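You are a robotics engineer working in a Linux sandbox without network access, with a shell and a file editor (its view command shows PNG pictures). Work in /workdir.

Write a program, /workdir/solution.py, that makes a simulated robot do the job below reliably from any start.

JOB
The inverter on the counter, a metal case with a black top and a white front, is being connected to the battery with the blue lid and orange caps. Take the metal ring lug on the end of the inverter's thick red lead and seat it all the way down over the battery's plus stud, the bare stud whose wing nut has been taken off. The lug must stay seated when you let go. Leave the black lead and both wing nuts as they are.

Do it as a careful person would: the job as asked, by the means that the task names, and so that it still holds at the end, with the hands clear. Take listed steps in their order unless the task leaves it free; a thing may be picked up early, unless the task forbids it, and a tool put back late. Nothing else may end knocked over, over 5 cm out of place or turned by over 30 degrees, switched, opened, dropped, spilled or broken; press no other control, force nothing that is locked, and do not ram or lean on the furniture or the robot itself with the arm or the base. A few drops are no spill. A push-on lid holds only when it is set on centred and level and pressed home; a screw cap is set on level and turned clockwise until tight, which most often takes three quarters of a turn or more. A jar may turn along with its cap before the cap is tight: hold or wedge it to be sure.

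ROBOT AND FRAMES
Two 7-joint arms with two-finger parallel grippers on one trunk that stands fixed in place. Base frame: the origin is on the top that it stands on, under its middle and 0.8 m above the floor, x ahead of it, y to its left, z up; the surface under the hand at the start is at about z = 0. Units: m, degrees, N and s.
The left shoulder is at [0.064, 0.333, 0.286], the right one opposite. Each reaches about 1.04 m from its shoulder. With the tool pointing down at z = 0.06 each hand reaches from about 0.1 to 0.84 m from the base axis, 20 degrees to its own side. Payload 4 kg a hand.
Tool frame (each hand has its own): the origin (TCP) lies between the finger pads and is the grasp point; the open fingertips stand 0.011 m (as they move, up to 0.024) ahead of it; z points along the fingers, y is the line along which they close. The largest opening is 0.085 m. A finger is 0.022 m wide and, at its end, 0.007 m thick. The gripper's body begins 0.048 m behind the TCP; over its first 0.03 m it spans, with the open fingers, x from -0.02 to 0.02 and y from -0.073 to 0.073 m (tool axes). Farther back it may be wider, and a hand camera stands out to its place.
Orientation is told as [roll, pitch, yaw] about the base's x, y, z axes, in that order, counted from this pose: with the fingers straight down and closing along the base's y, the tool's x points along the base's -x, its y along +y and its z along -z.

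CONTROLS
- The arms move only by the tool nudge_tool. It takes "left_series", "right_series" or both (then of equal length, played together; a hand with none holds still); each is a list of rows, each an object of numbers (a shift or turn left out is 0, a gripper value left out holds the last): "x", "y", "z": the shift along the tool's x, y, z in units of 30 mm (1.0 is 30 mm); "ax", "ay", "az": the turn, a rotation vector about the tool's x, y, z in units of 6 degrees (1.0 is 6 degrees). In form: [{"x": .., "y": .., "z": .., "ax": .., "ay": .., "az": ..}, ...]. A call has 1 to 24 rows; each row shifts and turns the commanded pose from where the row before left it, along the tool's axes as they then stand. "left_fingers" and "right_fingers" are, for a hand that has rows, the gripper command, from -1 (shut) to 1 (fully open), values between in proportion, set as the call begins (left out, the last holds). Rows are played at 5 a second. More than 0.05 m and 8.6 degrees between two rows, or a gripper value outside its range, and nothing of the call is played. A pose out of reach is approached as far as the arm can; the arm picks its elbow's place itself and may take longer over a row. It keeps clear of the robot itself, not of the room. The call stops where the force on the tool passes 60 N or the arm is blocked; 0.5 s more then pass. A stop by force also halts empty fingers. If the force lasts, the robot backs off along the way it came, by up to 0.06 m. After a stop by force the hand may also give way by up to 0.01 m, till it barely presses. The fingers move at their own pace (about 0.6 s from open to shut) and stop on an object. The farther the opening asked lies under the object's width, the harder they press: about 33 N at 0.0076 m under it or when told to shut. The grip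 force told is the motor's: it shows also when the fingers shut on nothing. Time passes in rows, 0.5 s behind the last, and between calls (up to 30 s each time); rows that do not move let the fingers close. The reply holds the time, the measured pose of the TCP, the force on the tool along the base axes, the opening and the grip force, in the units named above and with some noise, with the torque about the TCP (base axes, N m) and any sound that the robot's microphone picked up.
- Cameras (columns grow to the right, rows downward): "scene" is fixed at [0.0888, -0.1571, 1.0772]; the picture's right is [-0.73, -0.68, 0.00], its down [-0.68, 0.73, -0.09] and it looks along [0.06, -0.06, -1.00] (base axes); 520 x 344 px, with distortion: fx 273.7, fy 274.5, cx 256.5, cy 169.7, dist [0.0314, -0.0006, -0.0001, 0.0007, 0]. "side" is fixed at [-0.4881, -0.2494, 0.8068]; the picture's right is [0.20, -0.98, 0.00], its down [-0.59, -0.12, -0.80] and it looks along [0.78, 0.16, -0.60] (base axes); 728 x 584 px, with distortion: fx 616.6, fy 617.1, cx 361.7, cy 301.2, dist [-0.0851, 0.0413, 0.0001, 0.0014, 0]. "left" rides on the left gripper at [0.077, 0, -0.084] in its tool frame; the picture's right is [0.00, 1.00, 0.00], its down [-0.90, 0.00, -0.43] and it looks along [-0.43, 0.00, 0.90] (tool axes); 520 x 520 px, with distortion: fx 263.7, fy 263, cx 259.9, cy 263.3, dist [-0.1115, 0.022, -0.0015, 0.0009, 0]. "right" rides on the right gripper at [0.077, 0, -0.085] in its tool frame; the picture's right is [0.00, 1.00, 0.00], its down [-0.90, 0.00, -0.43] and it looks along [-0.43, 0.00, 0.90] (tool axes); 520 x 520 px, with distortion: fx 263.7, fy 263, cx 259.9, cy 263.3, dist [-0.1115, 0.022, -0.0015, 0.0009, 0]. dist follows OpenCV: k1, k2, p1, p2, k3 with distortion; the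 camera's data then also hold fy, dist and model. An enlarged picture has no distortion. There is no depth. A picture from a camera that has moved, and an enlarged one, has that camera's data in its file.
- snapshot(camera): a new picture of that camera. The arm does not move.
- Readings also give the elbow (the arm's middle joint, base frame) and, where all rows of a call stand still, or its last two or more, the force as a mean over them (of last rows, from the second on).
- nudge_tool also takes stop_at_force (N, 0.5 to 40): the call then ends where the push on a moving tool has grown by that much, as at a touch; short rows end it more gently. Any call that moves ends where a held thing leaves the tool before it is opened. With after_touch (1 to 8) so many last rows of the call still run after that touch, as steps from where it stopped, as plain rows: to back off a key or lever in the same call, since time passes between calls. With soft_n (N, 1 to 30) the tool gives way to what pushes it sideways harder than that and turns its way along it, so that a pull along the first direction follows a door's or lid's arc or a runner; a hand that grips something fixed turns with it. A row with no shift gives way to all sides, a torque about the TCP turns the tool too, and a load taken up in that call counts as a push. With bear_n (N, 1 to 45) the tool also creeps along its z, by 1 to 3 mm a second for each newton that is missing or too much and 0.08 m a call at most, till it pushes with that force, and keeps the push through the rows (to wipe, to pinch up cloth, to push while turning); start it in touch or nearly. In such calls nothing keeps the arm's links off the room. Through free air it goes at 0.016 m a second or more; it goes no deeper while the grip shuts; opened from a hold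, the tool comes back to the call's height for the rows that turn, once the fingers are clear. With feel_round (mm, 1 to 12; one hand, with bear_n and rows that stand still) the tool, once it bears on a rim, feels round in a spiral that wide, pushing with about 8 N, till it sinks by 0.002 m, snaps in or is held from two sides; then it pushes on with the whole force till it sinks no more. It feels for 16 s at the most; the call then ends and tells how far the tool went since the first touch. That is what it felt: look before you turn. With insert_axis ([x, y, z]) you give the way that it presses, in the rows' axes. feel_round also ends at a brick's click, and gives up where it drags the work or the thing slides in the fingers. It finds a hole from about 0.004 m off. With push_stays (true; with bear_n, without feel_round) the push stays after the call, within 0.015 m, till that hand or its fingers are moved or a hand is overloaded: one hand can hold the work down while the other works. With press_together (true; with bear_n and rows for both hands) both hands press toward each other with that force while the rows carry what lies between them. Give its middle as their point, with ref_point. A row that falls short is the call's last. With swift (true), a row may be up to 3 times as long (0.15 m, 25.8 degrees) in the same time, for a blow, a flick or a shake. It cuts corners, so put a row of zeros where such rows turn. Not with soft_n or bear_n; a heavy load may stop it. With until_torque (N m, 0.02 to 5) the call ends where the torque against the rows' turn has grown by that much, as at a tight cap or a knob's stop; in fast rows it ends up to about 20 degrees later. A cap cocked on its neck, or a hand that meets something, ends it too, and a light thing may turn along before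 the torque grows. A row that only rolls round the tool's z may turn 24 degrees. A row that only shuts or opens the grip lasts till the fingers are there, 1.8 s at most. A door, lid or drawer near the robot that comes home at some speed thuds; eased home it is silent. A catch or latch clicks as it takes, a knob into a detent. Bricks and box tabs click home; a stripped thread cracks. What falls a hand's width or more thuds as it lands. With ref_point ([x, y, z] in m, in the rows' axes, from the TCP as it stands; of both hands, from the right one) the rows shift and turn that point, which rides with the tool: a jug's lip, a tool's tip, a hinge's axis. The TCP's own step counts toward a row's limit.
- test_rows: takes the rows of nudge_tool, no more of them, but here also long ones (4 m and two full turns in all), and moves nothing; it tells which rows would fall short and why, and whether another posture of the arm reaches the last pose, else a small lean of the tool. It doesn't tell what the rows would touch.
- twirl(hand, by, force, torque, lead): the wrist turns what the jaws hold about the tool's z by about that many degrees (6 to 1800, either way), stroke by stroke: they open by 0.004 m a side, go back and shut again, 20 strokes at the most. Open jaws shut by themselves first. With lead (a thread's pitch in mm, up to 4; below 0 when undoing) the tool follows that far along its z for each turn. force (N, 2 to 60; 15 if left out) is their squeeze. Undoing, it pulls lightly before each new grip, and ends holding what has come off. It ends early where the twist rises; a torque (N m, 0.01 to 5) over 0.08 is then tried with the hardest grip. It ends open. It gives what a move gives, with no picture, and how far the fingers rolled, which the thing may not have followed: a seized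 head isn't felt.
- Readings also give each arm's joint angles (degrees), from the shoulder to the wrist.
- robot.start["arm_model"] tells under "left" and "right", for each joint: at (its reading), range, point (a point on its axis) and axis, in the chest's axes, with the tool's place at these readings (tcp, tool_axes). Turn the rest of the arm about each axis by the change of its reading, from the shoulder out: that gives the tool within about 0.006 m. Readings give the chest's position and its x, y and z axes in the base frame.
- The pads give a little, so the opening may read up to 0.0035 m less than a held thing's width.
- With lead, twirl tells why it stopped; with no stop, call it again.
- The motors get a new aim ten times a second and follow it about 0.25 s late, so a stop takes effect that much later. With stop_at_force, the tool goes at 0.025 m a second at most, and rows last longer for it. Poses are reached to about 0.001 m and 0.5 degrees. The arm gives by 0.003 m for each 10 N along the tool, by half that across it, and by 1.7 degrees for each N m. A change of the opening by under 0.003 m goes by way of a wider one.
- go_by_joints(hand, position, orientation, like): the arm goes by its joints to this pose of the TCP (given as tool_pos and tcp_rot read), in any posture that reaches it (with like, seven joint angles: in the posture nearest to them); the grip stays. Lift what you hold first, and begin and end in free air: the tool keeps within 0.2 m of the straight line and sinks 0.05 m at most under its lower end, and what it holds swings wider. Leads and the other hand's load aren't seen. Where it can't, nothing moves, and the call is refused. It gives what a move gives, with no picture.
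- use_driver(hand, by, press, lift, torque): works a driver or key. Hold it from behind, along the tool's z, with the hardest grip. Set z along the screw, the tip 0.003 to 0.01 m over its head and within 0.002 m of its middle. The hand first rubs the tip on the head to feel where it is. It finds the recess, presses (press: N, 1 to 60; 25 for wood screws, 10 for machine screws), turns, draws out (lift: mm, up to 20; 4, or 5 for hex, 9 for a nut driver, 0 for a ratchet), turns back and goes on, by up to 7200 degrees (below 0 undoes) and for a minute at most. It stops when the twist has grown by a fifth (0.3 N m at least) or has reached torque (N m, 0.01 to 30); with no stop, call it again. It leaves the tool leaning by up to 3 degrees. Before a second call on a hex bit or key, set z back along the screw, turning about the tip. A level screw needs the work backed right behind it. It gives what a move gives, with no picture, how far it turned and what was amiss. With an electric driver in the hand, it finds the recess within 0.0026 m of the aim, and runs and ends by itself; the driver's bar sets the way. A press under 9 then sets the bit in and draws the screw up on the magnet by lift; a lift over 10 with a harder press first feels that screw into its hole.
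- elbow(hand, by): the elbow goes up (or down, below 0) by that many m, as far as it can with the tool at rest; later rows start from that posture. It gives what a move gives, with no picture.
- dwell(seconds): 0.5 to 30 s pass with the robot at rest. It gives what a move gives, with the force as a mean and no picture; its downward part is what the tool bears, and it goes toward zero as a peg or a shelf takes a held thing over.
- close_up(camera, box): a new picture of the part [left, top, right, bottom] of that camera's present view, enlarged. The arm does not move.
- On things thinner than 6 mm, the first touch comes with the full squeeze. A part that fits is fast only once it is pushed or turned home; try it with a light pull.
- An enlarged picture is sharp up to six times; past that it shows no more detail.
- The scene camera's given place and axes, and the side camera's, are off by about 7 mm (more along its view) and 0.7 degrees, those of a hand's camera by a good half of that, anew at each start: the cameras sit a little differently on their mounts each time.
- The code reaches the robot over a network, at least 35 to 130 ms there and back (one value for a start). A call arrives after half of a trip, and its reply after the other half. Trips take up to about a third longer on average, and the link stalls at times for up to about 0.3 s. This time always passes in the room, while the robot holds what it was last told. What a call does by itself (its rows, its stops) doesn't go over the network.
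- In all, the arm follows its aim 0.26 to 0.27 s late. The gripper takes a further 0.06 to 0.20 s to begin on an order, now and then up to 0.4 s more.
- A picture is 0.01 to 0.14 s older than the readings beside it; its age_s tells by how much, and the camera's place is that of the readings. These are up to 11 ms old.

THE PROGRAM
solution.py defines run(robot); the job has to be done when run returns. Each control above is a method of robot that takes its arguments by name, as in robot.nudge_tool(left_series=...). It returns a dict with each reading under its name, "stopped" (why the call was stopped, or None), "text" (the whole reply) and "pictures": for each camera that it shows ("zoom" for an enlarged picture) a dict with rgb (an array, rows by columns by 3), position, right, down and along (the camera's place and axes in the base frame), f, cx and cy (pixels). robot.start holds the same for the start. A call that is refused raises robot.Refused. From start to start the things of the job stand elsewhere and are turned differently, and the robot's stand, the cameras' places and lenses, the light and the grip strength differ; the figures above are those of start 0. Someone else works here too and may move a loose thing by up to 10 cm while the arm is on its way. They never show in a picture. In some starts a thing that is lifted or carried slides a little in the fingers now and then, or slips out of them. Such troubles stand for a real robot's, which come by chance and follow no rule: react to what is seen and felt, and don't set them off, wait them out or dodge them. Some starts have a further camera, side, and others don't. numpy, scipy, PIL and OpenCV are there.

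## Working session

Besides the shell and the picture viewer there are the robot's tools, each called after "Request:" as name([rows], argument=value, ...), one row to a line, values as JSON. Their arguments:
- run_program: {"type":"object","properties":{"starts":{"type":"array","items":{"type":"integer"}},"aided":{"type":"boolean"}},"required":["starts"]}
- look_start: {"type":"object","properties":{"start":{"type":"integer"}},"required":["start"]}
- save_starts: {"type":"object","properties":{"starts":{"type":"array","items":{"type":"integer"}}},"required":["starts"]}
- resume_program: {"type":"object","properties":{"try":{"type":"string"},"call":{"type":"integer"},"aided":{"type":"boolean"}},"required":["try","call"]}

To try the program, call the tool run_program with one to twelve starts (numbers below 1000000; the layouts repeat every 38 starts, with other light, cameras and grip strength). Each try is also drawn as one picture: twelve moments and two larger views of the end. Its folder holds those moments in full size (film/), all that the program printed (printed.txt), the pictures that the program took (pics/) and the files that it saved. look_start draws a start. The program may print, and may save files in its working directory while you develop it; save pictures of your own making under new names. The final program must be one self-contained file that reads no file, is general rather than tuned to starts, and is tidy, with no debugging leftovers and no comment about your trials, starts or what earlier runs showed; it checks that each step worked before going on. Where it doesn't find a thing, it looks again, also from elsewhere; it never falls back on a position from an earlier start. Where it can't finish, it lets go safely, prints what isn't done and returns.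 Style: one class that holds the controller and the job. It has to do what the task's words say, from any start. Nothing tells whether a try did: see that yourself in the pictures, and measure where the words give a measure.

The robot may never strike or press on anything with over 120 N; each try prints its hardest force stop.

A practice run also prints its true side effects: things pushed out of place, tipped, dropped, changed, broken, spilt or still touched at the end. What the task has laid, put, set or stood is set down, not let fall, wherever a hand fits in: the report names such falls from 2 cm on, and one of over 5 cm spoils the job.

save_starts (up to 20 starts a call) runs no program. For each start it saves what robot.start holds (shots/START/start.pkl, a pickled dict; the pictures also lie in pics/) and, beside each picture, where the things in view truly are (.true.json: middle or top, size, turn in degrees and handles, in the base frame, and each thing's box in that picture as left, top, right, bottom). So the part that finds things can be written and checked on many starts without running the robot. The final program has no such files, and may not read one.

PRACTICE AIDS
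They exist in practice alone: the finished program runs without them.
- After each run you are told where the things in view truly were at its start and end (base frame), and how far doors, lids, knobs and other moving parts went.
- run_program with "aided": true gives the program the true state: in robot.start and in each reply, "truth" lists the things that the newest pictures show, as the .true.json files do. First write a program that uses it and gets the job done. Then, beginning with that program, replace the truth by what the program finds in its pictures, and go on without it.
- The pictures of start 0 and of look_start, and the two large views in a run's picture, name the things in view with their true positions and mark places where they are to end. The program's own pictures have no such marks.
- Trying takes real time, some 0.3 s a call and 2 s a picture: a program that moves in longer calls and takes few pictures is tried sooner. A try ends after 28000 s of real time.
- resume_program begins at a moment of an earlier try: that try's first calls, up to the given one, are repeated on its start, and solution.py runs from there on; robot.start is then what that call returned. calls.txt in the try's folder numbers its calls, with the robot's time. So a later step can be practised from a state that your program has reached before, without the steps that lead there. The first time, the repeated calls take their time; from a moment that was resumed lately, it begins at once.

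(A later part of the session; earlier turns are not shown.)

```bash
cd /workdir; cat > dev/lg.sh <<'E'
#!/bin/bash
# lg.sh run [pattern to drop]
for d in /workdir/runs/$1*; do echo "== $d"; grep -v -E "${2:-XXXX}" $d/log.txt | sed -e 's/np.float64//g; s/array//g; s/  */ /g; s/\[ /[/g; s/ | 0 $//' | cut -c1-${3:-230}; done
E
chmod +x dev/lg.sh; dev/lg.sh 015 "\] stud|candidates|File|~~"
```

```text
== /workdir/runs/015_start0
[8 14.1] battery: [0.3005 -0.264 270. ] | 0.49 err [-1.5 -1. ] 0.0
[14 19.1] inverter: [0.3085 0.179 0. ] | 0.75 
[14 19.1] lacking: -0.0724 -0.0724 0 1 [0. 0. 0.]
[23 35.1] lug: [0.1487 -0.0436 0.0036 69.4937 3.3696 -0.7619] | 0.84 err [0.3 -0.7 0.9] -0.5 tilt 4
[38 73.9] mount: [-0.0014 -0.0009 -0.0006 0.0457 0.1808 0.1632 0.2526 -0.1646] | [0.09 -0.2 0.36 -0.41 -0.13 0.07 -0.75 -0.08 0.35 0.14 0.07 0.48 -0.48 -0.32 -0.2 0.15 0.6 0.54] 
[38 73.9] plan: {'cost': (0.6785224384056646), 'hand': 'left', 'gap': (0.020775125512201825), 'grasp': ([0.1374, -0.0738, 0.026 , -95.5063, 0. , 0. ]), 'hold': ([-0.0325, -0. , -0.0205, -180. , 0. , 0. ]), 'heading': (84.493723329
[39 73.9] test: every row is in reach
[43 95.6] close lug: [0.1499 -0.0375 -0.0013 69.3027 0.6673 -1.7436] | 0.86 err [1.3 5.2 -4.9] -0.7 tilt 4
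[48 106.8] grasped: [0.1363 -0.0685 0.0244 -95.9 -0.4 -0.4 ] 0.0109 33.1
[49 108.3] carry: [0.1377 -0.0683 0.0539 -95.7 -0.4 -0.4 ] [-1.6, -0.8, -0.4]
[50 112.6] carry: [0.2338 -0.0913 0.2827 -95.6 -0.2 -0.1 ] [1.0, 1.2, -1.9]
[51 117.2] carry: [0.3064 -0.1112 0.2831 45.1 0. 0.2 ] [0.7, 0.0, -1.7]
[52 118.5] carry: [0.3076 -0.1084 0.2672 45.5 -0.1 0.1 ] [0.5, -0.5, -0.8]
[54 118.5] held: [0.2855 -0.1311 0.2403 -135.0093 1.032 -2.5117] | 0.7 err [-2.3 -3.1 -5.2] -0.0 tilt 3
[55 123.8] over: [-0.0005 0.0001 0.0001 0.1799 0.2466 -0.2973] [0.2, -0.2, -1.0]
[56 123.8] held: [0.2544 -0.1617 0.2532 -135.5011 1.7316 3.0842] | 0.73 err [-0.5 -1.8 -1.1] -1.5 tilt 4
[57 128.2] sink: [-0.0003 0.0002 0.0205 -0.4104 -0.2459 -0.0324] [0.7, -0.7, -0.8]
[58 129.5] sink: [0.0004 0.0002 0.0186 0.2896 0.0541 0.1676] [0.6, -0.3, -1.1]
[59 130.8] sink: [-0.0005 -0.0003 0.0159 -0.0104 -0.0459 -0.1324] [0.7, 0.7, -1.4]
[60 132.0] sink: [-0.0003 -0.0005 0.0138 -0.0104 0.0541 -0.1324] [1.1, -0.9, -1.0]
[61 133.3] sink: [0.001 0. 0.0129 -0.0104 0.0541 -0.1324] [-0.1, 0.1, -1.4]
[62 134.5] sink: [-0.0004 -0.0003 0.0107 -0.0104 0.0541 -0.1324] [0.9, 0.0, -0.9]
[63 135.8] sink: [-0.0001 -0.0007 0.0083 -0.1104 -0.0459 0.2676] [0.2, 0.5, -0.7]
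[64 137.1] sink: [0.0001 0.0007 0.0061 0.1896 -0.1459 0.1676] [0.3, 0.6, -1.2]
[65 138.3] sink: [0. -0.0002 0.004 -0.0104 0.3541 0.0676] [-0.6, 0.1, -0.4]
[66 139.6] sink: [0. -0.0002 0.0018 -0.2104 -0.0459 -0.1324] [-0.8, -0.4, 0.2]
[67 140.7] sink: [-0.0002 -0.0003 0.0006 -0.2104 0.0541 -0.1324] [-0.6, -2.0, 1.0]
[67 140.7] down: [-0.0002 -0.0003 -0.0054 -0.2104 0.0541 -0.1324] [-0.6, -2.0, 1.0] None
[68 143.2] seated: [-0.001 -0.0007 -0.0011 0.1896 0.3541 -0.3324] [-1.6, -5.0, 3.2] True
== /workdir/runs/015_start15
[8 13.4] battery: [0.3085 -0.294 70. ] | 0.43 err [0.5 5. ] 0.0
[13 16.5] inverter: [0.308 0.1845 0. ] | 0.72 
[13 16.5] lacking: 0.0872 0.0244 20 46 [0. 0. 0.]
[20 34.2] push: [0.0504 0.033 0. ] [0.1, -1.0, -0.2]
[21 36.8] push: [0.0379 0.0305 0.0004] [-11.5, -20.5, 2.7]
[22 39.6] push: [0.0207 0.0191 -0.0002] [-6.4, -22.3, -1.5]
[23 42.1] push: [0.0049 0.0053 -0.0003] [-3.5, -19.2, 1.4]
[24 43.5] push: [0.0005 0.0017 -0.0003] [-7.4, -25.5, 1.3]
[29 51.1] battery: [0.327 -0.2675 80. ] | 0.43 err [0. 4.5] 0.0
[29 51.1] lacking: 0.05 0.0339 0 14 [0.0185 0.0265 10. ]
[35 66.3] push: [0.0101 0.014 0. ] [-0.8, -1.0, -0.5]
[36 68.8] push: [0.0051 0.0116 0.0008] [-9.1, -23.9, 0.2]
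[37 70.7] push: [-0.0043 0.0001 0.0004] [-0.7, -22.5, -0.6]
[42 78.3] battery: [0.332 -0.256 83.5 ] | 0.43 err [0. 5.] -0.5
[42 78.3] lacking: 0.0351 0.0351 0 1 [0.0235 0.038 13.5 ]
[51 93.4] lug: [0.1571 -0.0542 0.0089 291.9227 0.2036 9.2288] | 0.88 err [-3.1 1.8 6.2] -0.1 tilt 0
[67 123.3] mount: [0.0034 -0.0003 0.0043 0.0639 -0.0397 -0.006 0.371 -0.364 ] | [1.1 1.15 -1.37 -0.09 0.59 -0.17 0.62 -0.26 -0.79 -1.01 -0.16 0.38 1.13 -0.11 1.42 0.21 -0.13 -0.02] 
[67 123.3] plan: {'cost': (0.6746159440789418), 'hand': 'right', 'gap': (0.01824334405463123), 'grasp': ([0.145 , -0.0251, 0.0311, -68.0773, 10. , 0. ]), 'hold': ([0.0349, -0. , -0.0162, 0. , -10. , 0. ]), 'heading': (291.92270818
[68 123.3] test: every row is in reach
[75 144.7] close lug: [0.1603 -0.0562 0.0052 292.527 0.3016 0.8416] | 0.81 err [0.2 -0.1 2.5] 0.5 tilt 0
[84 157.9] grasped: [0.1477 -0.0288 0.0262 -67.8 9.9 0.3 ] 0.0108 36.9
[85 159.2] carry: [0.1496 -0.0273 0.0558 -67.9 9.9 0.3 ] [-0.5, -0.6, -0.2]
[86 163.4] carry: [0.2398 -0.0811 0.2859 -67.8 9.9 0.2 ] [0.2, 0.2, -0.2]
[87 167.1] carry: [0.4143 -0.1822 0.2848 -103.2 10. 0.1 ] [0.2, -0.3, 0.8]
[89 170.4] carry: [0.3888 -0.2894 0.2684 -103.4 10.1 0.1 ] [3.9, 9.4, -7.0]
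[91 170.4] held: [0.3825 -0.3177 0.2451 -103.0555 0.1309 -0.3596] | 0.69 err [0.7 0.3 -0.7] -0.1 tilt 0
Traceback (most recent call last):
<run_path>.Setback: the right hand was stopped: stopped in row 9 (right hand): the held thing left the tool; the commanded pose is now the measured one
== /workdir/runs/015_start3
[8 13.4] battery: [0.3145 -0.2765 76. ] | 0.21 err [-0.5 2.5] 0.0
[14 19.9] battery: [0.3145 -0.278 76. ] | 0.21 err [-0.5 1. ] 0.0
[20 27.6] battery: [0.3145 -0.278 76. ] | 0.19 err [-0.5 1. ] 0.0
[24 33.2] battery: [0.3145 -0.278 76. ] | 0.21 err [-0.5 1. ] 0.0
[30 41.6] battery: [0.3145 -0.278 76. ] | 0.21 err [-0.5 1. ] 0.0
Traceback (most recent call last):
<run_path>.Setback: the battery was not found
```

```bash
cd /workdir; cat dev/main.py
```

```text
"""Seats the ring lug of the inverter's red lead on the battery's plus stud.

A pose is [x, y, z, heading, pitch, roll] in metres and degrees. A hand's heading is the way its
camera stands out and a lug's is the way its ring points; a lug's place is the middle of the ring's
upper face. The battery and the inverter each have a place and a heading only.
"""
import itertools
from types import SimpleNamespace

import cv2
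import numpy as np
from scipy.optimize import differential_evolution, least_squares
from scipy.spatial.transform import Rotation

# The robot.
SHOULDER = {"left": np.array([0.06, 0.33, 0.286]), "right": np.array([0.06, -0.33, 0.286])}
OTHER = {"left": "right", "right": "left"}
FINGERS_DOWN = np.diag([1.0, -1.0, -1.0])
FINGERTIP = 0.0235
WRIST = 0.31
HAND_BALLS = np.array(  # x, y, z and radius in the tool frame
    [(x * a, y * b, z, r) for a in (-1, 1) for b in (-1, 1) for x, y, z, r in (
        (0.007, 0.015, 0.019, 0.005), (0.005, 0.020, -0.005, 0.008), (0.009, 0.035, -0.030, 0.011),
        (0.009, 0.045, -0.050, 0.012), (0.009, 0.054, -0.070, 0.012), (0.009, 0.035, -0.090, 0.022))]
    + [(0.085, 0, -0.098, 0.019), (0.060, 0, -0.110, 0.018), (-0.038, 0, -0.102, 0.025)]
    + [(0.058, y, -0.153, 0.021) for y in (-0.03, 0, 0.03)]
    + [(0, 0, -z, 0.04 if z < 0.2 else 0.048) for z in np.arange(0.11, 0.34, 0.03)])

# The things of the job, each in its own frame.
LID_TOP, CAP_TOP, POST_TOP, STUD_TOP, INVERTER_TOP = 0.203, 0.223, 0.2165, 0.234, 0.149
CAPS = [(u, v) for u in (-0.015, 0.04, 0.095) for v in (-0.042, 0.042)]
PLUS, MINUS, CORNER = (-0.098, -0.05), (-0.098, 0.05), (-0.13, -0.07)
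TIP_RADIUS = 0.0035
LEAD_EXIT = (0.165, -0.12, 0.04)
LEAD_LENGTH = 0.435
RING_RADIUS, HOLE_RADIUS, RING_THICKNESS = 0.0095, 0.00475, 0.003
SLEEVE = np.array([-0.0325, 0, 0.0022])
SLEEVE_RADIUS = 0.0052

# Heights of the TCP, and how far the battery may be eased towards the inverter.
TRAVEL, SURVEY = 0.31, 0.42
MAX_SHIFT, MAX_TURN = 0.045, 27


class Setback(Exception):
    """A step did not work; the job is taken up again from what is then seen."""


class LugJob:
    def __init__(self, robot):
        self.robot = robot
        self.state = robot.start
        self.heading, self.mount, self.mount_error = {}, {}, {}
        for hand in SHOULDER:
            place = np.array(self.state[hand + "_tool_pos"])
            twist = self.state[hand + "_joint angles"][6] * self.state["arm_model"][hand]["axis"][6][2]
            self.heading[hand] = self.azimuth(hand, place) + twist
            axes, camera = self.tool_axes(self.pose(hand)), self.state["pictures"][hand]
            self.mount[hand] = axes.T @ (camera["position"] - place), axes.T @ self.camera_axes(camera)
        self.battery = self.battery_home = self.inverter = self.stud = None
        self.snapped = False

    # ---------------------------------------------------------------- geometry

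    @staticmethod
    def wrap(angle):
        return (angle + 180) % 360 - 180

    @staticmethod
    def ramp(value, zero, one):
        return np.clip((value - zero) / (one - zero), 0, 1)

    @staticmethod
    def direction(angle):
        return np.array([np.cos(np.radians(angle)), np.sin(np.radians(angle)), 0])

    @staticmethod
    def bearing(vector):
        return np.degrees(np.arctan2(vector[..., 1], vector[..., 0]))

    @staticmethod
    def axes(pose):
        return Rotation.from_euler("ZYX", np.asarray(pose)[..., 3:], degrees=True).as_matrix()

    def tool_axes(self, pose):
        return self.axes(pose) @ FINGERS_DOWN

    def as_pose(self, place, axes, near):
        """The pose with these axes, its heading taken within half a turn of `near`."""
        heading, pitch, roll = Rotation.from_matrix(axes).as_euler("ZYX", degrees=True)
        return np.array([*place, near + self.wrap(heading - near), pitch, roll])

    def point_on(self, thing, u, v, z=0.0):
        return np.array([thing[0], thing[1], z]) + u * self.direction(thing[2]) + v * self.direction(thing[2] + 90)

    def azimuth(self, hand, place):
        return self.bearing(place[..., :3] - SHOULDER[hand])

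    def wrist(self, pose):
        return pose[..., :3] + WRIST * self.axes(pose)[..., 2]

    def upright(self, hand, place, z, twist):
        """Fingers down over a place, the wrist turned by `twist` from the middle of its range."""
        return np.array([place[0], place[1], z, self.azimuth(hand, place) + twist, 0, 0])

    # ---------------------------------------------------------------- moving

    def pose(self, hand):
        turned = Rotation.from_euler("xyz", self.state[hand + "_tcp_rot"], degrees=True).as_matrix()
        pose = self.as_pose(self.state[hand + "_tool_pos"], turned @ np.diag([-1, -1, 1]), self.heading[hand])
        self.heading[hand] = pose[3]
        return pose

    def rows(self, start, goal, step):
        change = abs(goal - start)
        count = int(max(np.linalg.norm(change[:3]) / step, change[3:].sum() / 7.5)) + 1
        poses = np.linspace(start, goal, count + 1)
        back = self.tool_axes(poses).transpose(0, 2, 1)
        shifts = np.einsum("nij,nj->ni", back[:-1], np.diff(poses[:, :3], axis=0)) / 0.03
        turns = Rotation.from_matrix(back[:-1] @ self.tool_axes(poses[1:])).as_rotvec(degrees=True) / 6
        return [dict(zip(("x", "y", "z", "ax", "ay", "az"), row)) for row in np.hstack([shifts, turns]).tolist()]

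    def play(self, hand, rows, **options):
        """Plays rows and tells whether they were stopped."""
        for first in range(0, len(rows), 22):
            self.state = self.robot.nudge_tool(**{hand + "_series": rows[first:first + 22]}, **options)
            self.pose(hand)
            self.snapped |= "snap" in self.state["text"]
            if self.state["stopped"]:
                return True
        return False

    def move(self, hand, goal, step=0.035, within=0.003, **options):
        """A straight move through free air, repeated from the measured pose till it is there."""
        for _ in range(6):
            if self.play(hand, self.rows(self.pose(hand), goal, step) + [{}], **options):
                raise Setback(f"the {hand} hand was stopped: {self.state['stopped']}")
            error = self.pose(hand) - goal
            if np.linalg.norm(error[:3]) < within and abs(error[3:]).max() < 1.5:
                return
        if np.linalg.norm(error[:3]) > 0.01 or abs(error[3:]).max() > 5:
            raise Setback(f"the {hand} hand does not reach its pose")

    def shifted(self, hand, shift):
        return self.pose(hand) + np.r_[shift, 0, 0, 0]

    def feel(self, hand, goal, force, step=0.002):
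        """Goes slowly towards the goal and tells whether it met something."""
        return self.play(hand, self.rows(self.pose(hand), goal, step), stop_at_force=force)

    def sink(self, hand, goal, force, step=0.002):
        """Sinks to the goal in short steps that each steer back over it; tells whether it met something."""
        free = self.state[hand + "_ft_force"][2]
        for _ in range(int((self.pose(hand)[2] - goal[2]) / step) + 3):
            height = self.pose(hand)[2]
            if height < goal[2] + 0.0007:
                break
            if self.feel(hand, np.r_[goal[:2], max(goal[2], height - step), goal[3:]], force, 0.001) \
                    or self.state[hand + "_ft_force"][2] > free + force + 2:
                return True
            self.note("  sink", [self.pose(hand) - goal, self.state[hand + "_ft_force"]], 0)
        return False

    def grip(self, hand, gap):
        self.play(hand, [{}] * 4, **{hand + "_fingers": gap / 0.0425 - 1})

    def holding(self, hand):
        return 0.006 < self.state[hand + "_finger_gap"] < 0.015

    def travel(self, hand, goal):
        """Up out of the work, across and down."""
        start = self.pose(hand)
        if start[2] < TRAVEL - 0.03:
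            self.move(hand, self.shifted(hand, [0, 0, TRAVEL - 0.02 - start[2]]))
        if goal[2] < TRAVEL - 0.03:
            self.move(hand, np.r_[goal[:2], TRAVEL - 0.02, goal[3:]])
        self.move(hand, goal)

    def make_room(self, hand, places):
        """Parks the other hand in front of its shoulder, swung aside as far as these places need."""
        idle = OTHER[hand]
        side = np.sign(SHOULDER[idle][1])

        def room(spot):
            return min(np.linalg.norm(spot[:2] - place[:2]) for place in places)

        if room(self.pose(idle)) < 0.3 or abs(self.pose(idle)[1] - SHOULDER[idle][1]) > 0.33 or self.pose(idle)[2] < 0.4 \
                or self.pose(idle)[1] * side < 0.3:
            spots = [SHOULDER[idle] + 0.3 * self.direction(side * angle) for angle in range(0, 106, 15)]
            spot = max(spots, key=lambda spot: min(room(spot), 0.3))
            self.travel(idle, self.upright(idle, spot, SURVEY + 0.02, 0))

    def hover(self, place, z, hand=None):
        """Brings a hand, the best placed one unless told, upright over a place."""
        hand = hand or min(SHOULDER, key=lambda h: abs(np.linalg.norm((place - SHOULDER[h])[:2]) - 0.3))
        self.make_room(hand, [place])
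        offset = (place - SHOULDER[hand]) * [1, 1, 0]
        reach = np.linalg.norm(offset)
        spot = SHOULDER[hand] + offset / reach * np.clip(reach, 0.17, np.sqrt(0.715 ** 2 - (z + 0.024) ** 2))
        twist = 0 if reach > 0.25 else 90 * np.sign(self.pose(hand)[3] - self.azimuth(hand, self.pose(hand)))
        self.travel(hand, self.upright(hand, spot, z, twist))
        return hand

    # ---------------------------------------------------------------- pictures

    @staticmethod
    def camera_axes(picture):
        return np.array([picture["right"], picture["down"], picture["along"]], float).T

    def view(self, picture, hand=None):
        """A picture with its camera, corrected for what is known of the mount's error."""
        error = self.mount_error.get(hand, np.zeros(6))
        axes = self.camera_axes(picture)
        u, _, vt = np.linalg.svd(axes)
        return SimpleNamespace(
            rgb=np.float32(picture["rgb"]), on_hand=hand is not None, place=picture["position"] + axes @ error[:3],
            axes=u @ vt @ Rotation.from_rotvec(error[3:], degrees=True).as_matrix(),
            focal=np.array([picture["f"], picture.get("fy", picture["f"])]),
            centre=np.array([picture["cx"], picture["cy"]]), dist=picture.get("dist", np.zeros(5)))

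    @staticmethod
    def project(view, points):
        local = (points - view.place) @ view.axes
        x, y = np.moveaxis(np.clip(local[..., :2] / np.maximum(local[..., 2:], 1e-6), -1.6, 1.6), -1, 0)
        k1, k2, p1, p2, k3 = view.dist
        r2 = x * x + y * y
        radial = 1 + r2 * (k1 + r2 * (k2 + r2 * k3))
        bent = [x * radial + 2 * p1 * x * y + p2 * (r2 + 2 * x * x), y * radial + p1 * (r2 + 2 * y * y) + 2 * p2 * x * y]
        return np.stack(bent, -1) * view.focal + view.centre

    def sample(self, view, image, points):
        """What an image of this view holds at a two-dimensional array of points."""
        return cv2.remap(image, np.float32(self.project(view, points)), None, cv2.INTER_LINEAR,
                         borderMode=cv2.BORDER_REPLICATE)

    def in_sight(self, view, points):
        pixels, local = self.project(view, points), (points - view.place) @ view.axes
        inside = ((pixels >= 0) & (pixels <= np.array(view.rgb.shape[1::-1]) - 1)).all(-1)
        return inside & (local[..., 1] < 0.14 * local[..., 2]) if view.on_hand else inside

    def look(self, hand, target=None, radius=None):
        """A picture from a hand: the whole view, or enlarged to this radius round a target."""
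        if target is None:
            return self.view(self.robot.snapshot(camera=hand)["pictures"][hand], hand)
        pose, (offset, turn) = self.pose(hand), self.mount[hand]
        camera = self.view(self.robot.start["pictures"][hand])
        camera.place, camera.axes = pose[:3] + self.tool_axes(pose) @ offset, self.tool_axes(pose) @ turn
        size = np.array(camera.rgb.shape[1::-1])
        half = np.clip(camera.focal[0] * radius / ((target - camera.place) @ camera.axes[:, 2]), 40, size.min() / 2)
        middle = np.clip(self.project(camera, target), half, size - half)
        box = np.r_[middle - half, middle + half].astype(int).tolist()
        return self.view(self.robot.close_up(camera=hand, box=box)["pictures"]["zoom"], hand)

    @staticmethod
    def grid(half, cell):
        return np.meshgrid(*(np.arange(-round(h / cell), round(h / cell) + 1) * cell for h in np.broadcast_to(half, 2)))

    def colours(self, rgb, level):
        r, g, b = np.moveaxis(rgb + 4, -1, 0)
        red, warm, hue = (r - g) / (r + g), (r - b) / (r + b), (g - b) / np.maximum(r - b, 1)
        neutral, bright = self.ramp(abs(red), 0.14, 0.06) * self.ramp(abs(warm), 0.25, 0.15), (r + g + b) / 3 / level
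        return dict(blue=self.ramp(-warm, 0.15, 0.35) * self.ramp(b / g, 1.05, 1.2),
                    orange=self.ramp(warm, 0.3, 0.45) * self.ramp(hue, 0.18, 0.3) * self.ramp(hue, 0.8, 0.65),
                    brass=self.ramp(warm, 0.15, 0.3) * self.ramp(hue, 0.4, 0.55),
                    dark=neutral * self.ramp(bright, 1.6, 1.2), white=neutral * self.ramp(bright, 1.4, 1.9))

    def match(self, views, pattern, size, centre, half, cell, headings):
        """The best place and heading, and its score, of a pattern of colours in a level plane."""
        x, y = self.grid(np.add(half, size), cell)
        plane = np.stack([x, y, 0 * x], -1) + centre
        seen = [self.in_sight(view, plane) for view in views]
        colours = [self.colours(self.sample(view, view.rgb, plane), np.median(view.rgb.mean(2))) for view in views]
        maps = {name: np.float32(sum(c[name] * s for c, s in zip(colours, seen)) / np.maximum(sum(seen), 1))
                for name in colours[0]}
        x, y = self.grid(size, cell)
        found = []
        for heading in headings:
            cos, sin, _ = self.direction(heading)
            scores = sum(cv2.matchTemplate(maps[name], np.float32(weights), cv2.TM_CCORR)
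                         for name, weights in pattern(cos * x + sin * y, cos * y - sin * x).items())
            _, score, _, (column, row) = cv2.minMaxLoc(scores)
            found.append((np.r_[plane[row + len(x) // 2, column + len(x) // 2, :2], heading], score))
        return max(found, key=lambda f: f[1])

    @staticmethod
    def battery_pattern(u, v):
        caps = np.min([np.hypot(u - a, v - b) for a, b in CAPS], 0) < 0.0165
        lid = (abs(u) < 0.13) & (abs(v) < 0.085) & ~caps
        rim = (abs(u) < 0.15) & (abs(v) < 0.105) & ~lid & ~caps
        caps, lid, rim = (part / part.sum() for part in (caps, lid, rim))
        return dict(blue=0.5 * lid - 0.25 * rim, orange=0.5 * (caps - lid))

    @staticmethod
    def inverter_pattern(u, v):
        case = (abs(u) < 0.136) & (abs(v) < 0.157)
        rim = (abs(u) < 0.166) & (abs(v) < 0.187) & ~case
        top, front, rim = (part / part.sum() for part in (case & (u > -0.107), case & (u <= -0.107), rim))
< truncated lines 299-529 >
...e wrist's range; 1 is at an end."""
        wrist = self.wrist(poses)
        stretch, twist = np.linalg.norm(wrist - SHOULDER[hand], axis=1), poses[:, 3] - self.azimuth(hand, wrist)
        return np.max([0 * twist, (0.3 - stretch) / 0.05, (stretch - 0.68) / 0.05, (abs(twist) - 120) / 48], 0)

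    def lead_needed(self, places):
        return np.linalg.norm(places - self.point_on(self.inverter, *LEAD_EXIT), axis=-1)

    def holding_pose(self, lug, hold, near):
        """The hand's pose that puts the held lug at the pose `lug`; `hold` is the lug in the hand."""
        axes = self.axes(lug) @ self.axes(hold).T
        return self.as_pose(lug[:3] - axes @ hold[:3], axes, near)

    def route(self, grasp, hold, heading, turn):
        """Poses from the grasp up, over to where the lead is slack, and on to just short of the stud."""
        exit_point = self.point_on(self.inverter, *LEAD_EXIT)
        way = (self.stud - exit_point) * [1, 1, 0]
        short = self.holding_pose(np.r_[self.stud + [0, 0, 0.012] - 0.045 * self.direction(heading + turn),
                                        heading + turn, 0, 0], hold, grasp[3] + turn)
        slack = short + [0, 0, 0.016, 0, 0, 0]
        slack[:3] -= way * max(0, 1 - 0.33 / np.linalg.norm(way))
        free, top = grasp + [0, 0, 0.03, 0, 0, 0], np.r_[grasp[:2], slack[2], grasp[3:]]
        for _ in range(8):
            if self.lead_needed(top[:3] - [0, 0, 0.02]) > LEAD_LENGTH - 0.075:
                top[:2] += 0.1 * (slack - top)[:2]
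        return np.array([grasp, free, top, slack, short])

    def grasps(self, lug, hands):
        """Ways to pick the lug up and bring it to the stud, the easiest first."""
        sleeve = lug[:3] + self.axes(lug) @ SLEEVE
        exit_point = self.point_on(self.inverter, *LEAD_EXIT)
        run = self.bearing(self.stud - exit_point)
        wound = self.wrap(lug[3] - self.bearing(sleeve - exit_point)) + self.wrap(self.bearing(sleeve - exit_point) - run)
        spare = LEAD_LENGTH - self.lead_needed(self.stud - [0, 0, 0.015])
        bends = (0, -20, 20, -45, 45, -70, 70) if spare > 0.04 else (0, -20, 20)
        shapes = []
        for flip, skew, pitch, roll in itertools.product(
                (0, 180), (0, -15, 15, -30, 30, -45, 45), (0, -10, 10, -20, 20, -30, 30), (0, -6, 6, -12, 12)):
            grasp = np.r_[0, 0, 0, lug[3] + skew + flip, pitch, roll]
            tips = self.axes(grasp)
            sink = FINGERTIP - (SLEEVE_RADIUS - 0.011 * abs(tips[2, 0]) - 0.012 * abs(tips[2, 1])) / tips[2, 2]
            middle = np.array([np.clip(0.00025 * pitch, -0.006, 0.006), 0, 0])
            middle[2] = -sink - middle[0] * tips[2, 0] / tips[2, 2]
            grasp[:3] = sleeve - tips @ middle
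            cost = (skew / 25) ** 2 + (pitch / 17) ** 2 + (roll / 7) ** 2 + flip / 600
            shapes.append((cost, grasp, lug[3] + skew, skew))
        room = self.clearance(np.array([shape[1] for shape in shapes]))
        plans = []
        for (cost, grasp, heading, skew), gap in sorted(zip(shapes, room), key=lambda s: s[0][0]):
            if gap < 0.004 or (len(plans) > 30 and cost > sorted(plan.cost for plan in plans)[30]):
                continue
            held = np.r_[sleeve - self.axes([0, 0, 0, heading, 0, 0]) @ SLEEVE, heading, 0, 0]
            hold = self.as_pose((held[:3] - grasp[:3]) @ self.axes(grasp), self.axes(grasp).T @ self.axes(held), 0)
            for hand in hands:
                start = grasp.copy()
                centred = self.azimuth(hand, self.wrist(grasp))
                start[3] = centred + self.wrap(grasp[3] - centred)
                if self.strain(hand, start[None])[0] > 1:
                    continue
                options = []
                for bend, loop in itertools.product(bends, (0, -360, 360)):
                    turn = bend + loop - wound - skew
                    if abs(turn) < 270:
                        route = self.route(start, hold, heading, turn)
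                        poses = np.vstack([np.linspace(a, b, 6) for a, b in zip(route, route[1:])])
                        strain = self.strain(hand, poses).max()
                        if strain < 1:
                            options.append((cost + (bend / 50) ** 2 + abs(loop) / 150 + strain ** 2, turn, poses))
                if options:
                    total, turn, poses = min(options, key=lambda option: option[0])
                    gap = self.clearance(poses).min()
                    if gap > 0.004:
                        plans.append(SimpleNamespace(cost=total + 4 * self.ramp(gap, 0.022, 0.004) ** 2, hand=hand, gap=gap,
                                                     grasp=start, hold=hold, heading=heading, turn=turn, skew=skew))
        return sorted(plans, key=lambda plan: plan.cost)

    def can_follow(self, hand, poses):
        """Asks the robot whether the hand could pass through these poses."""
        poses, rows = [self.pose(hand), *poses], []
        for start, goal in zip(poses, poses[1:]):
            parts = np.linspace(start, goal, int(abs(goal - start)[3] / 60) + 2)
            for a, b in zip(parts, parts[1:]):
                back = self.tool_axes(a).T
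                turn = Rotation.from_matrix(back @ self.tool_axes(b)).as_rotvec(degrees=True) / 6
                rows.append(dict(zip(("x", "y", "z", "ax", "ay", "az"), [*(back @ (b - a)[:3] / 0.03).tolist(), *turn.tolist()])))
        reply = self.robot.test_rows(**{hand + "_series": rows})
        self.note("test", reply["text"], 0)
        return not reply.get(hand + " hand would fall short")

    # ---------------------------------------------------------------- the job

    def pick_up(self, lug):
        plans = self.grasps(lug, SHOULDER)
        if not plans:
            raise Setback("there is no room to grasp the lug")
        hand = plans[0].hand
        if hand not in self.mount_error:
            self.calibrate(hand)
        self.make_room(hand, [lug, self.stud, (lug[:3] + self.stud) / 2])
        for plan in self.grasps(lug, [hand])[:12]:
            route = self.route(plan.grasp, plan.hold, plan.heading, plan.turn)
            self.note("plan", vars(plan), 0)
            if self.can_follow(hand, [route[2], route[1], *route]):
                break
        else:
            raise Setback("the arm can't reach the lug")
        gap = 0.022 + 0.025 * np.tan(np.radians(abs(plan.skew)))
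        self.travel(hand, route[2])
        self.grip(hand, gap)
        self.move(hand, route[1] + [0, 0, 0.01, 0, 0, 0], stop_at_force=12)
        view = self.look(hand, lug[:3] + self.axes(lug) @ SLEEVE / 2, 0.045)
        seen, _ = self.fit(lambda poses: self.lug_likeness(view, poses), lug, [0.012, 0.012, 0.001, 15, 1, 1])
        seen, score = self.fit_lug([view], seen, [0.003, 0.003, 0.004, 8, 12, 15])
        self.note("close lug", seen, score)
        if score < 0.35:
            raise Setback("the lug is no longer where it was")
        plan.grasp[:2] += (seen[:3] + self.axes(seen) @ SLEEVE - lug[:3] - self.axes(lug) @ SLEEVE)[:2]
        self.move(hand, plan.grasp + [0, 0, 0.02, 0, 0, 0], within=0.0008)
        lying = lug[2] + SLEEVE[2] - self.floor(lug[:3]) < 0.012
        if self.feel(hand, plan.grasp - [0, 0, 0.014 if lying else 0.001, 0, 0, 0], 4):
            self.play(hand, self.rows(self.pose(hand), self.shifted(hand, [0, 0, 0.0005]), 1))
        self.grip(hand, 0)
        self.note("grasped", [self.pose(hand), self.state[hand + "_finger_gap"], self.state[hand + "_finger_force"]], 0)
        if not self.holding(hand):
            raise Setback("the fingers did not close on the lug's sleeve")
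        plan.grasp = self.pose(hand)
        return plan

    def carry(self, plan):
        for pose in self.route(plan.grasp, plan.hold, plan.heading, plan.turn)[1:]:
            self.move(plan.hand, pose, step=0.015)
            self.note("carry", [self.pose(plan.hand), self.state[plan.hand + "_ft_force"]], 0)
            if not self.holding(plan.hand):
                raise Setback("the lug slipped out of the fingers")

    def held_lug(self, hand, hold):
        """Measures anew how the lug lies in the hand."""
        pose = self.pose(hand)
        axes = self.axes(pose)
        guess = self.as_pose(pose[:3] + axes @ hold[:3], axes @ self.axes(hold), 0)
        view = self.look(hand, guess[:3], 0.022)
        width = 0.012 if hold[0] < 0 else 1
        lug, _ = self.fit(lambda poses: self.ring_outline(view, poses, (0.0006, 0.0015), width), guess, [0.007, 0.007, 0.007, 1, 15, 20])
        lug, score = self.fit(lambda poses: self.ring_outline(view, poses, (0.00015, 0.0004), width), lug, [0.003, 0.003, 0.004, 1, 10, 10])
        self.note("held", lug, score)
        if score < 0.4:
            raise Setback("the ring is not seen in the hand")
        return self.as_pose((lug[:3] - pose[:3]) @ axes, axes.T @ self.axes(lug), 0)

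    def thread(self, plan):
        """Lowers the ring over the stud, presses it down and lets go."""
        hand, heading = plan.hand, plan.heading + plan.turn
        stud = self.spot_stud(self.look(hand, self.stud, 0.025), self.stud, 0.012)
        if stud is None:
            raise Setback("the stud is no longer where it was")
        if np.linalg.norm(stud - self.stud) > 0.0015:
            self.stud = stud

        def ring_at(height, aside=0):
            place = np.r_[self.stud[:2], height + RING_THICKNESS] + aside
            return self.holding_pose(np.r_[place, heading, 0, 0], plan.hold, self.pose(hand)[3])

        for aside in [0, 0] + [0.0012 * self.direction(heading + angle) for angle in (0, 180, 90, 270)]:
            plan.hold = self.held_lug(hand, plan.hold)
            self.move(hand, ring_at(STUD_TOP + 0.012, aside), step=0.006, within=0.0015)
            self.note("over", [self.pose(hand) - ring_at(STUD_TOP + 0.012, aside), self.state[hand + "_ft_force"]], 0)
            plan.hold = self.held_lug(hand, plan.hold)
            self.sink(hand, ring_at(STUD_TOP - 0.006, aside), 3)
            self.note("down", [self.pose(hand) - ring_at(STUD_TOP, aside), self.state[hand + "_ft_force"], self.state["stopped"]], 0)
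            if self.pose(hand)[2] < ring_at(STUD_TOP - 0.0045)[2]:
                break
            self.move(hand, ring_at(STUD_TOP + 0.012), step=0.004)
        else:
            raise Setback("the ring did not go over the stud")
        self.feel(hand, ring_at(POST_TOP - 0.004, aside), 9)
        self.note("seated", [self.pose(hand) - ring_at(POST_TOP), self.state[hand + "_ft_force"], self.snapped], 0)
        self.look(hand, self.stud - [0, 0, 0.01], 0.03)
        self.grip(hand, 0.03)
        self.move(hand, self.shifted(hand, [0, 0, 0.035]))

    def press_home(self, hand):
        """Presses the ring down with a fingertip on either side of the stud."""
        heading = self.pose(hand)[3]
        self.move(hand, np.r_[self.stud[:2], STUD_TOP + FINGERTIP + 0.012, heading, 0, 0], within=0.0015)
        self.grip(hand, 0.012)
        self.sink(hand, np.r_[self.stud[:2], STUD_TOP + FINGERTIP - 0.004, heading, 0, 0], 5, 0.004)
        self.feel(hand, np.r_[self.stud[:2], POST_TOP + FINGERTIP - 0.008, heading, 0, 0], 20)
        self.note("pressed", [self.pose(hand), self.state[hand + "_ft_force"], self.snapped], 0)
        self.move(hand, self.shifted(hand, [0, 0, 0.04]))

    def slide(self, slant):
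        """The battery's poses under a push at the stud's corner, slanted from its length by this angle."""
        path = [self.battery]
        lever = -CORNER[1] * np.cos(np.radians(slant)) - CORNER[0] * np.sin(np.radians(slant))
        while self.lead_lacking(path[-1]) > 0:
            pose = path[-1] + 0.001 * np.r_[self.direction(path[-1][2] - slant)[:2], np.degrees(lever / 0.0125)]
            moved = pose - self.battery_home
            if np.linalg.norm(moved[:2]) > MAX_SHIFT or abs(self.wrap(moved[2])) > MAX_TURN \
                    or self.lead_lacking(pose) > self.lead_lacking(path[-1]):
                break
            path.append(pose)
        return path

    def lead_lacking(self, battery):
        return self.lead_needed(self.point_on(battery, *PLUS, POST_TOP)) - LEAD_LENGTH

    def bring_battery_closer(self):
        """Where the lead is too short for the stud, eases the battery a little towards the inverter."""
        for _ in range(5):
            slant = min((0, 10, 20, 30), key=lambda slant: max(self.lead_lacking(self.slide(slant)[-1]), 0.008) + slant / 5000)
            path = self.slide(slant)
            self.note("lacking", [self.lead_lacking(self.battery), self.lead_lacking(path[-1]), slant, len(path), self.battery - self.battery_home], 0)
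            if len(path) < 5:
                return
            path = path[:max(12, int(0.65 * len(path)))]
            starts = [(hand, self.upright(hand, self.point_on(self.battery, CORNER[0] - 0.03, CORNER[1]), LID_TOP + 0.002, 0))
                      for hand in SHOULDER]
            for _, pose in starts:
                pose[3] += (self.battery[2] - pose[3] + 90) % 180 - 90
            hand, start = min(starts, key=lambda start: self.strain(start[0], start[1][None])[0])
            self.make_room(hand, [start, self.battery])
            self.travel(hand, start + [0, 0, 0.08, 0, 0, 0])
            self.grip(hand, 0)
            self.move(hand, start, stop_at_force=8)
            if not self.feel(hand, self.shifted(hand, 0.035 * self.direction(self.battery[2])), 4):
                raise Setback("the battery is no longer where it was")
            touch = self.pose(hand)
            way = self.point_on(path[-1], *CORNER) - self.point_on(path[0], *CORNER)
            for _ in range(12):
                left = way - (self.pose(hand) - touch)[:3]
                self.note("  push", [left, self.state[hand + "_ft_force"]], 0)
                if left @ way < 0.002 * np.linalg.norm(way) or np.linalg.norm(self.state[hand + "_ft_force"]) > 45:
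                    break
                goal = self.shifted(hand, left * min(1, 0.02 / np.linalg.norm(left)))
                if self.play(hand, self.rows(self.pose(hand), goal, 0.002)):
                    break
            self.play(hand, self.rows(self.pose(hand), self.shifted(hand, -0.03 * self.direction(path[-1][2])), 0.01))
            self.find_battery()

    def note(self, *what):
        pass

    def run(self):
        self.find_battery()
        self.battery_home = self.battery
        self.inverter = self.locate("inverter", self.inverter_pattern, 0.26, INVERTER_TOP)
        self.bring_battery_closer()
        plan = self.pick_up(self.find_lug())
        self.carry(plan)
        self.thread(plan)
        if not self.snapped:
            self.press_home(plan.hand)
        self.grip(plan.hand, 0.085)
        for twist in (-60, 60):
            self.travel(plan.hand, self.upright(plan.hand, self.stud, TRAVEL, twist))
            self.look(plan.hand, self.stud - [0, 0, 0.015], 0.055)


def run(robot):
    LugJob(robot).run()
```

```bash
cd /workdir; cat dev/wrap.py dev/mk.sh dev/lg.sh dev/off.py; ls runs | tail -20; ls runs/015_start0 runs/015_start0/pics
```

```text
# ---- development wrapper
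import traceback, time, pickle
np.set_printoptions(precision=4, suppress=True, linewidth=220)
class Spy:
    def __init__(s, robot):
        s._r = robot; s.start = robot.start; s.Refused = robot.Refused; s.truth = {}; s.n = 0; s.take(robot.start)
    def take(s, o):
        t = o.get('truth')
        if t:
            for x in (t['things'] if isinstance(t, dict) else t): s.truth[x['name']] = x
    def __getattr__(s, k):
        f = getattr(s._r, k)
        def g(**a):
            o = f(**a); s.n += 1; s.take(o); return o
        return g
class Dev(LugJob):
    log = None
    def note(s, name, what, score):
        t = s.robot.truth; extra = ''
        l, b = t.get("shut inverter's red lug"), t.get('blue test battery')
        if name == 'battery' and b: extra = f"err {(what[:2]-b['centre'][:2])*1000} {s.wrap(what[2]-b['yaw']):.1f}"
        if name == 'stud' and b: extra = f"err {(what[:2]-s.point_on([*b['centre'][:2],b['yaw']],*PLUS)[:2])*1000}"
        if name in ('lug', 'close lug', 'held') and l:
            c = what[:3] + s.axes(what) @ [-0.0185, 0, 0.0022]
            extra = f"err {np.round((c-l['centre'])*1000,1)} {s.wrap(what[3]-l['yaw']):.1f} tilt {l['tilt']}"
        if name == 'candidates': what = ' '.join(f"{p[:4]}{sc:.2f}" for p, sc in what)
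        if name == 'test': what = what.replace('\n', ' ')[:400]
        if isinstance(what, list): what = ' '.join(str(np.round(w, 4) if isinstance(w, (np.ndarray, float)) else w)[:90] for w in what)
        print(f"[{s.robot.n} {s.state['clock']}] {name}: {what} | {np.round(score, 2)} {extra}", file=s.log, flush=True)
    def look(s, hand, target=None, radius=None):
        v = super().look(hand, target, radius)
        import inspect as I
        d = dict(vars(v)); d['rgb'] = np.uint8(d['rgb'])
        s.views.append(dict(n=s.robot.n, who=I.stack()[1].function, hand=hand, view=d, target=target, pose=s.pose(hand), truth=dict(s.robot.truth),
                            inverter=s.inverter, battery=s.battery, stud=s.stud, joints=s.state[hand+'_joint angles']))
        return v
def run(robot):
    Dev.log = open('log.txt', 'w')
    job = Dev(Spy(robot)); job.views = []
    try:
        job.run()
    except Exception:
        traceback.print_exc(file=Dev.log); print(traceback.format_exc()[-200:])
    finally:
        pickle.dump(job.views, open('views.pkl', 'wb')); Dev.log.close()
#!/bin/sh
cd /workdir && cat dev/main.py dev/wrap.py > solution.py && python3 -c "import ast;ast.parse(open('solution.py').read())"
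#!/bin/bash
# lg.sh run [pattern to drop]
for d in /workdir/runs/$1*; do echo "== $d"; grep -v -E "${2:-XXXX}" $d/log.txt | sed -e 's/np.float64//g; s/array//g; s/  */ /g; s/\[ /[/g; s/ | 0 $//' | cut -c1-${3:-230}; done
import sys,pickle,glob,time,numpy as np,cv2,importlib.util
from types import SimpleNamespace as NS
sys.path.insert(0,'/workdir/dev')
import main as M
np.set_printoptions(precision=4, suppress=True, linewidth=220)
def job(s=0):
    r=NS(start=pickle.load(open(f'/workdir/shots/{s}/start.pkl','rb')))
    j=M.LugJob(r); return j
def views(run):
    out=pickle.load(open(glob.glob(f'/workdir/runs/{run}*/views.pkl')[0],'rb'))
    for v in out:
        v['view']=NS(**v['view']); v['view'].rgb=np.float32(v['view'].rgb)
    return out
003_start0
004_start0
005_start22
006_start22
007_start11
007_start14
007_start17
007_start22
008_start0
008_start28
008_start3
009_start3
010_start3
011_start3
012_start3
013_start2
014_start2
015_start0
015_start15
015_start3
runs/015_start0:
calls.txt
film
film.png
log.txt
pics
printed.txt
solution.py
views.pkl

runs/015_start0/pics:
000_left.json
000_left.png
000_right.json
000_right.png
000_scene.json
000_scene.png
000_side.json
000_side.png
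001_scene.json
001_scene.png
002_left.json
002_left.png
003_right.json
003_right.png
010_right.json
010_right.png
011_scene.json
011_scene.png
012_left.json
012_left.png
013_right.json
013_right.png
016_left.json
016_left.png
021_right.json
021_right.png
025_zoom.json
025_zoom.png
027_zoom.json
027_zoom.png
034_zoom.json
034_zoom.png
036_zoom.json
036_zoom.png
039_zoom.json
039_zoom.png
041_zoom.json
041_zoom.png
044_zoom.json
044_zoom.png
046_zoom.json
046_zoom.png
054_zoom.json
054_zoom.png
066_zoom.json
066_zoom.png
068_zoom.json
068_zoom.png
070_zoom.json
070_zoom.png
086_zoom.json
086_zoom.png
095_zoom.json
095_zoom.png
098_zoom.json
098_zoom.png
```

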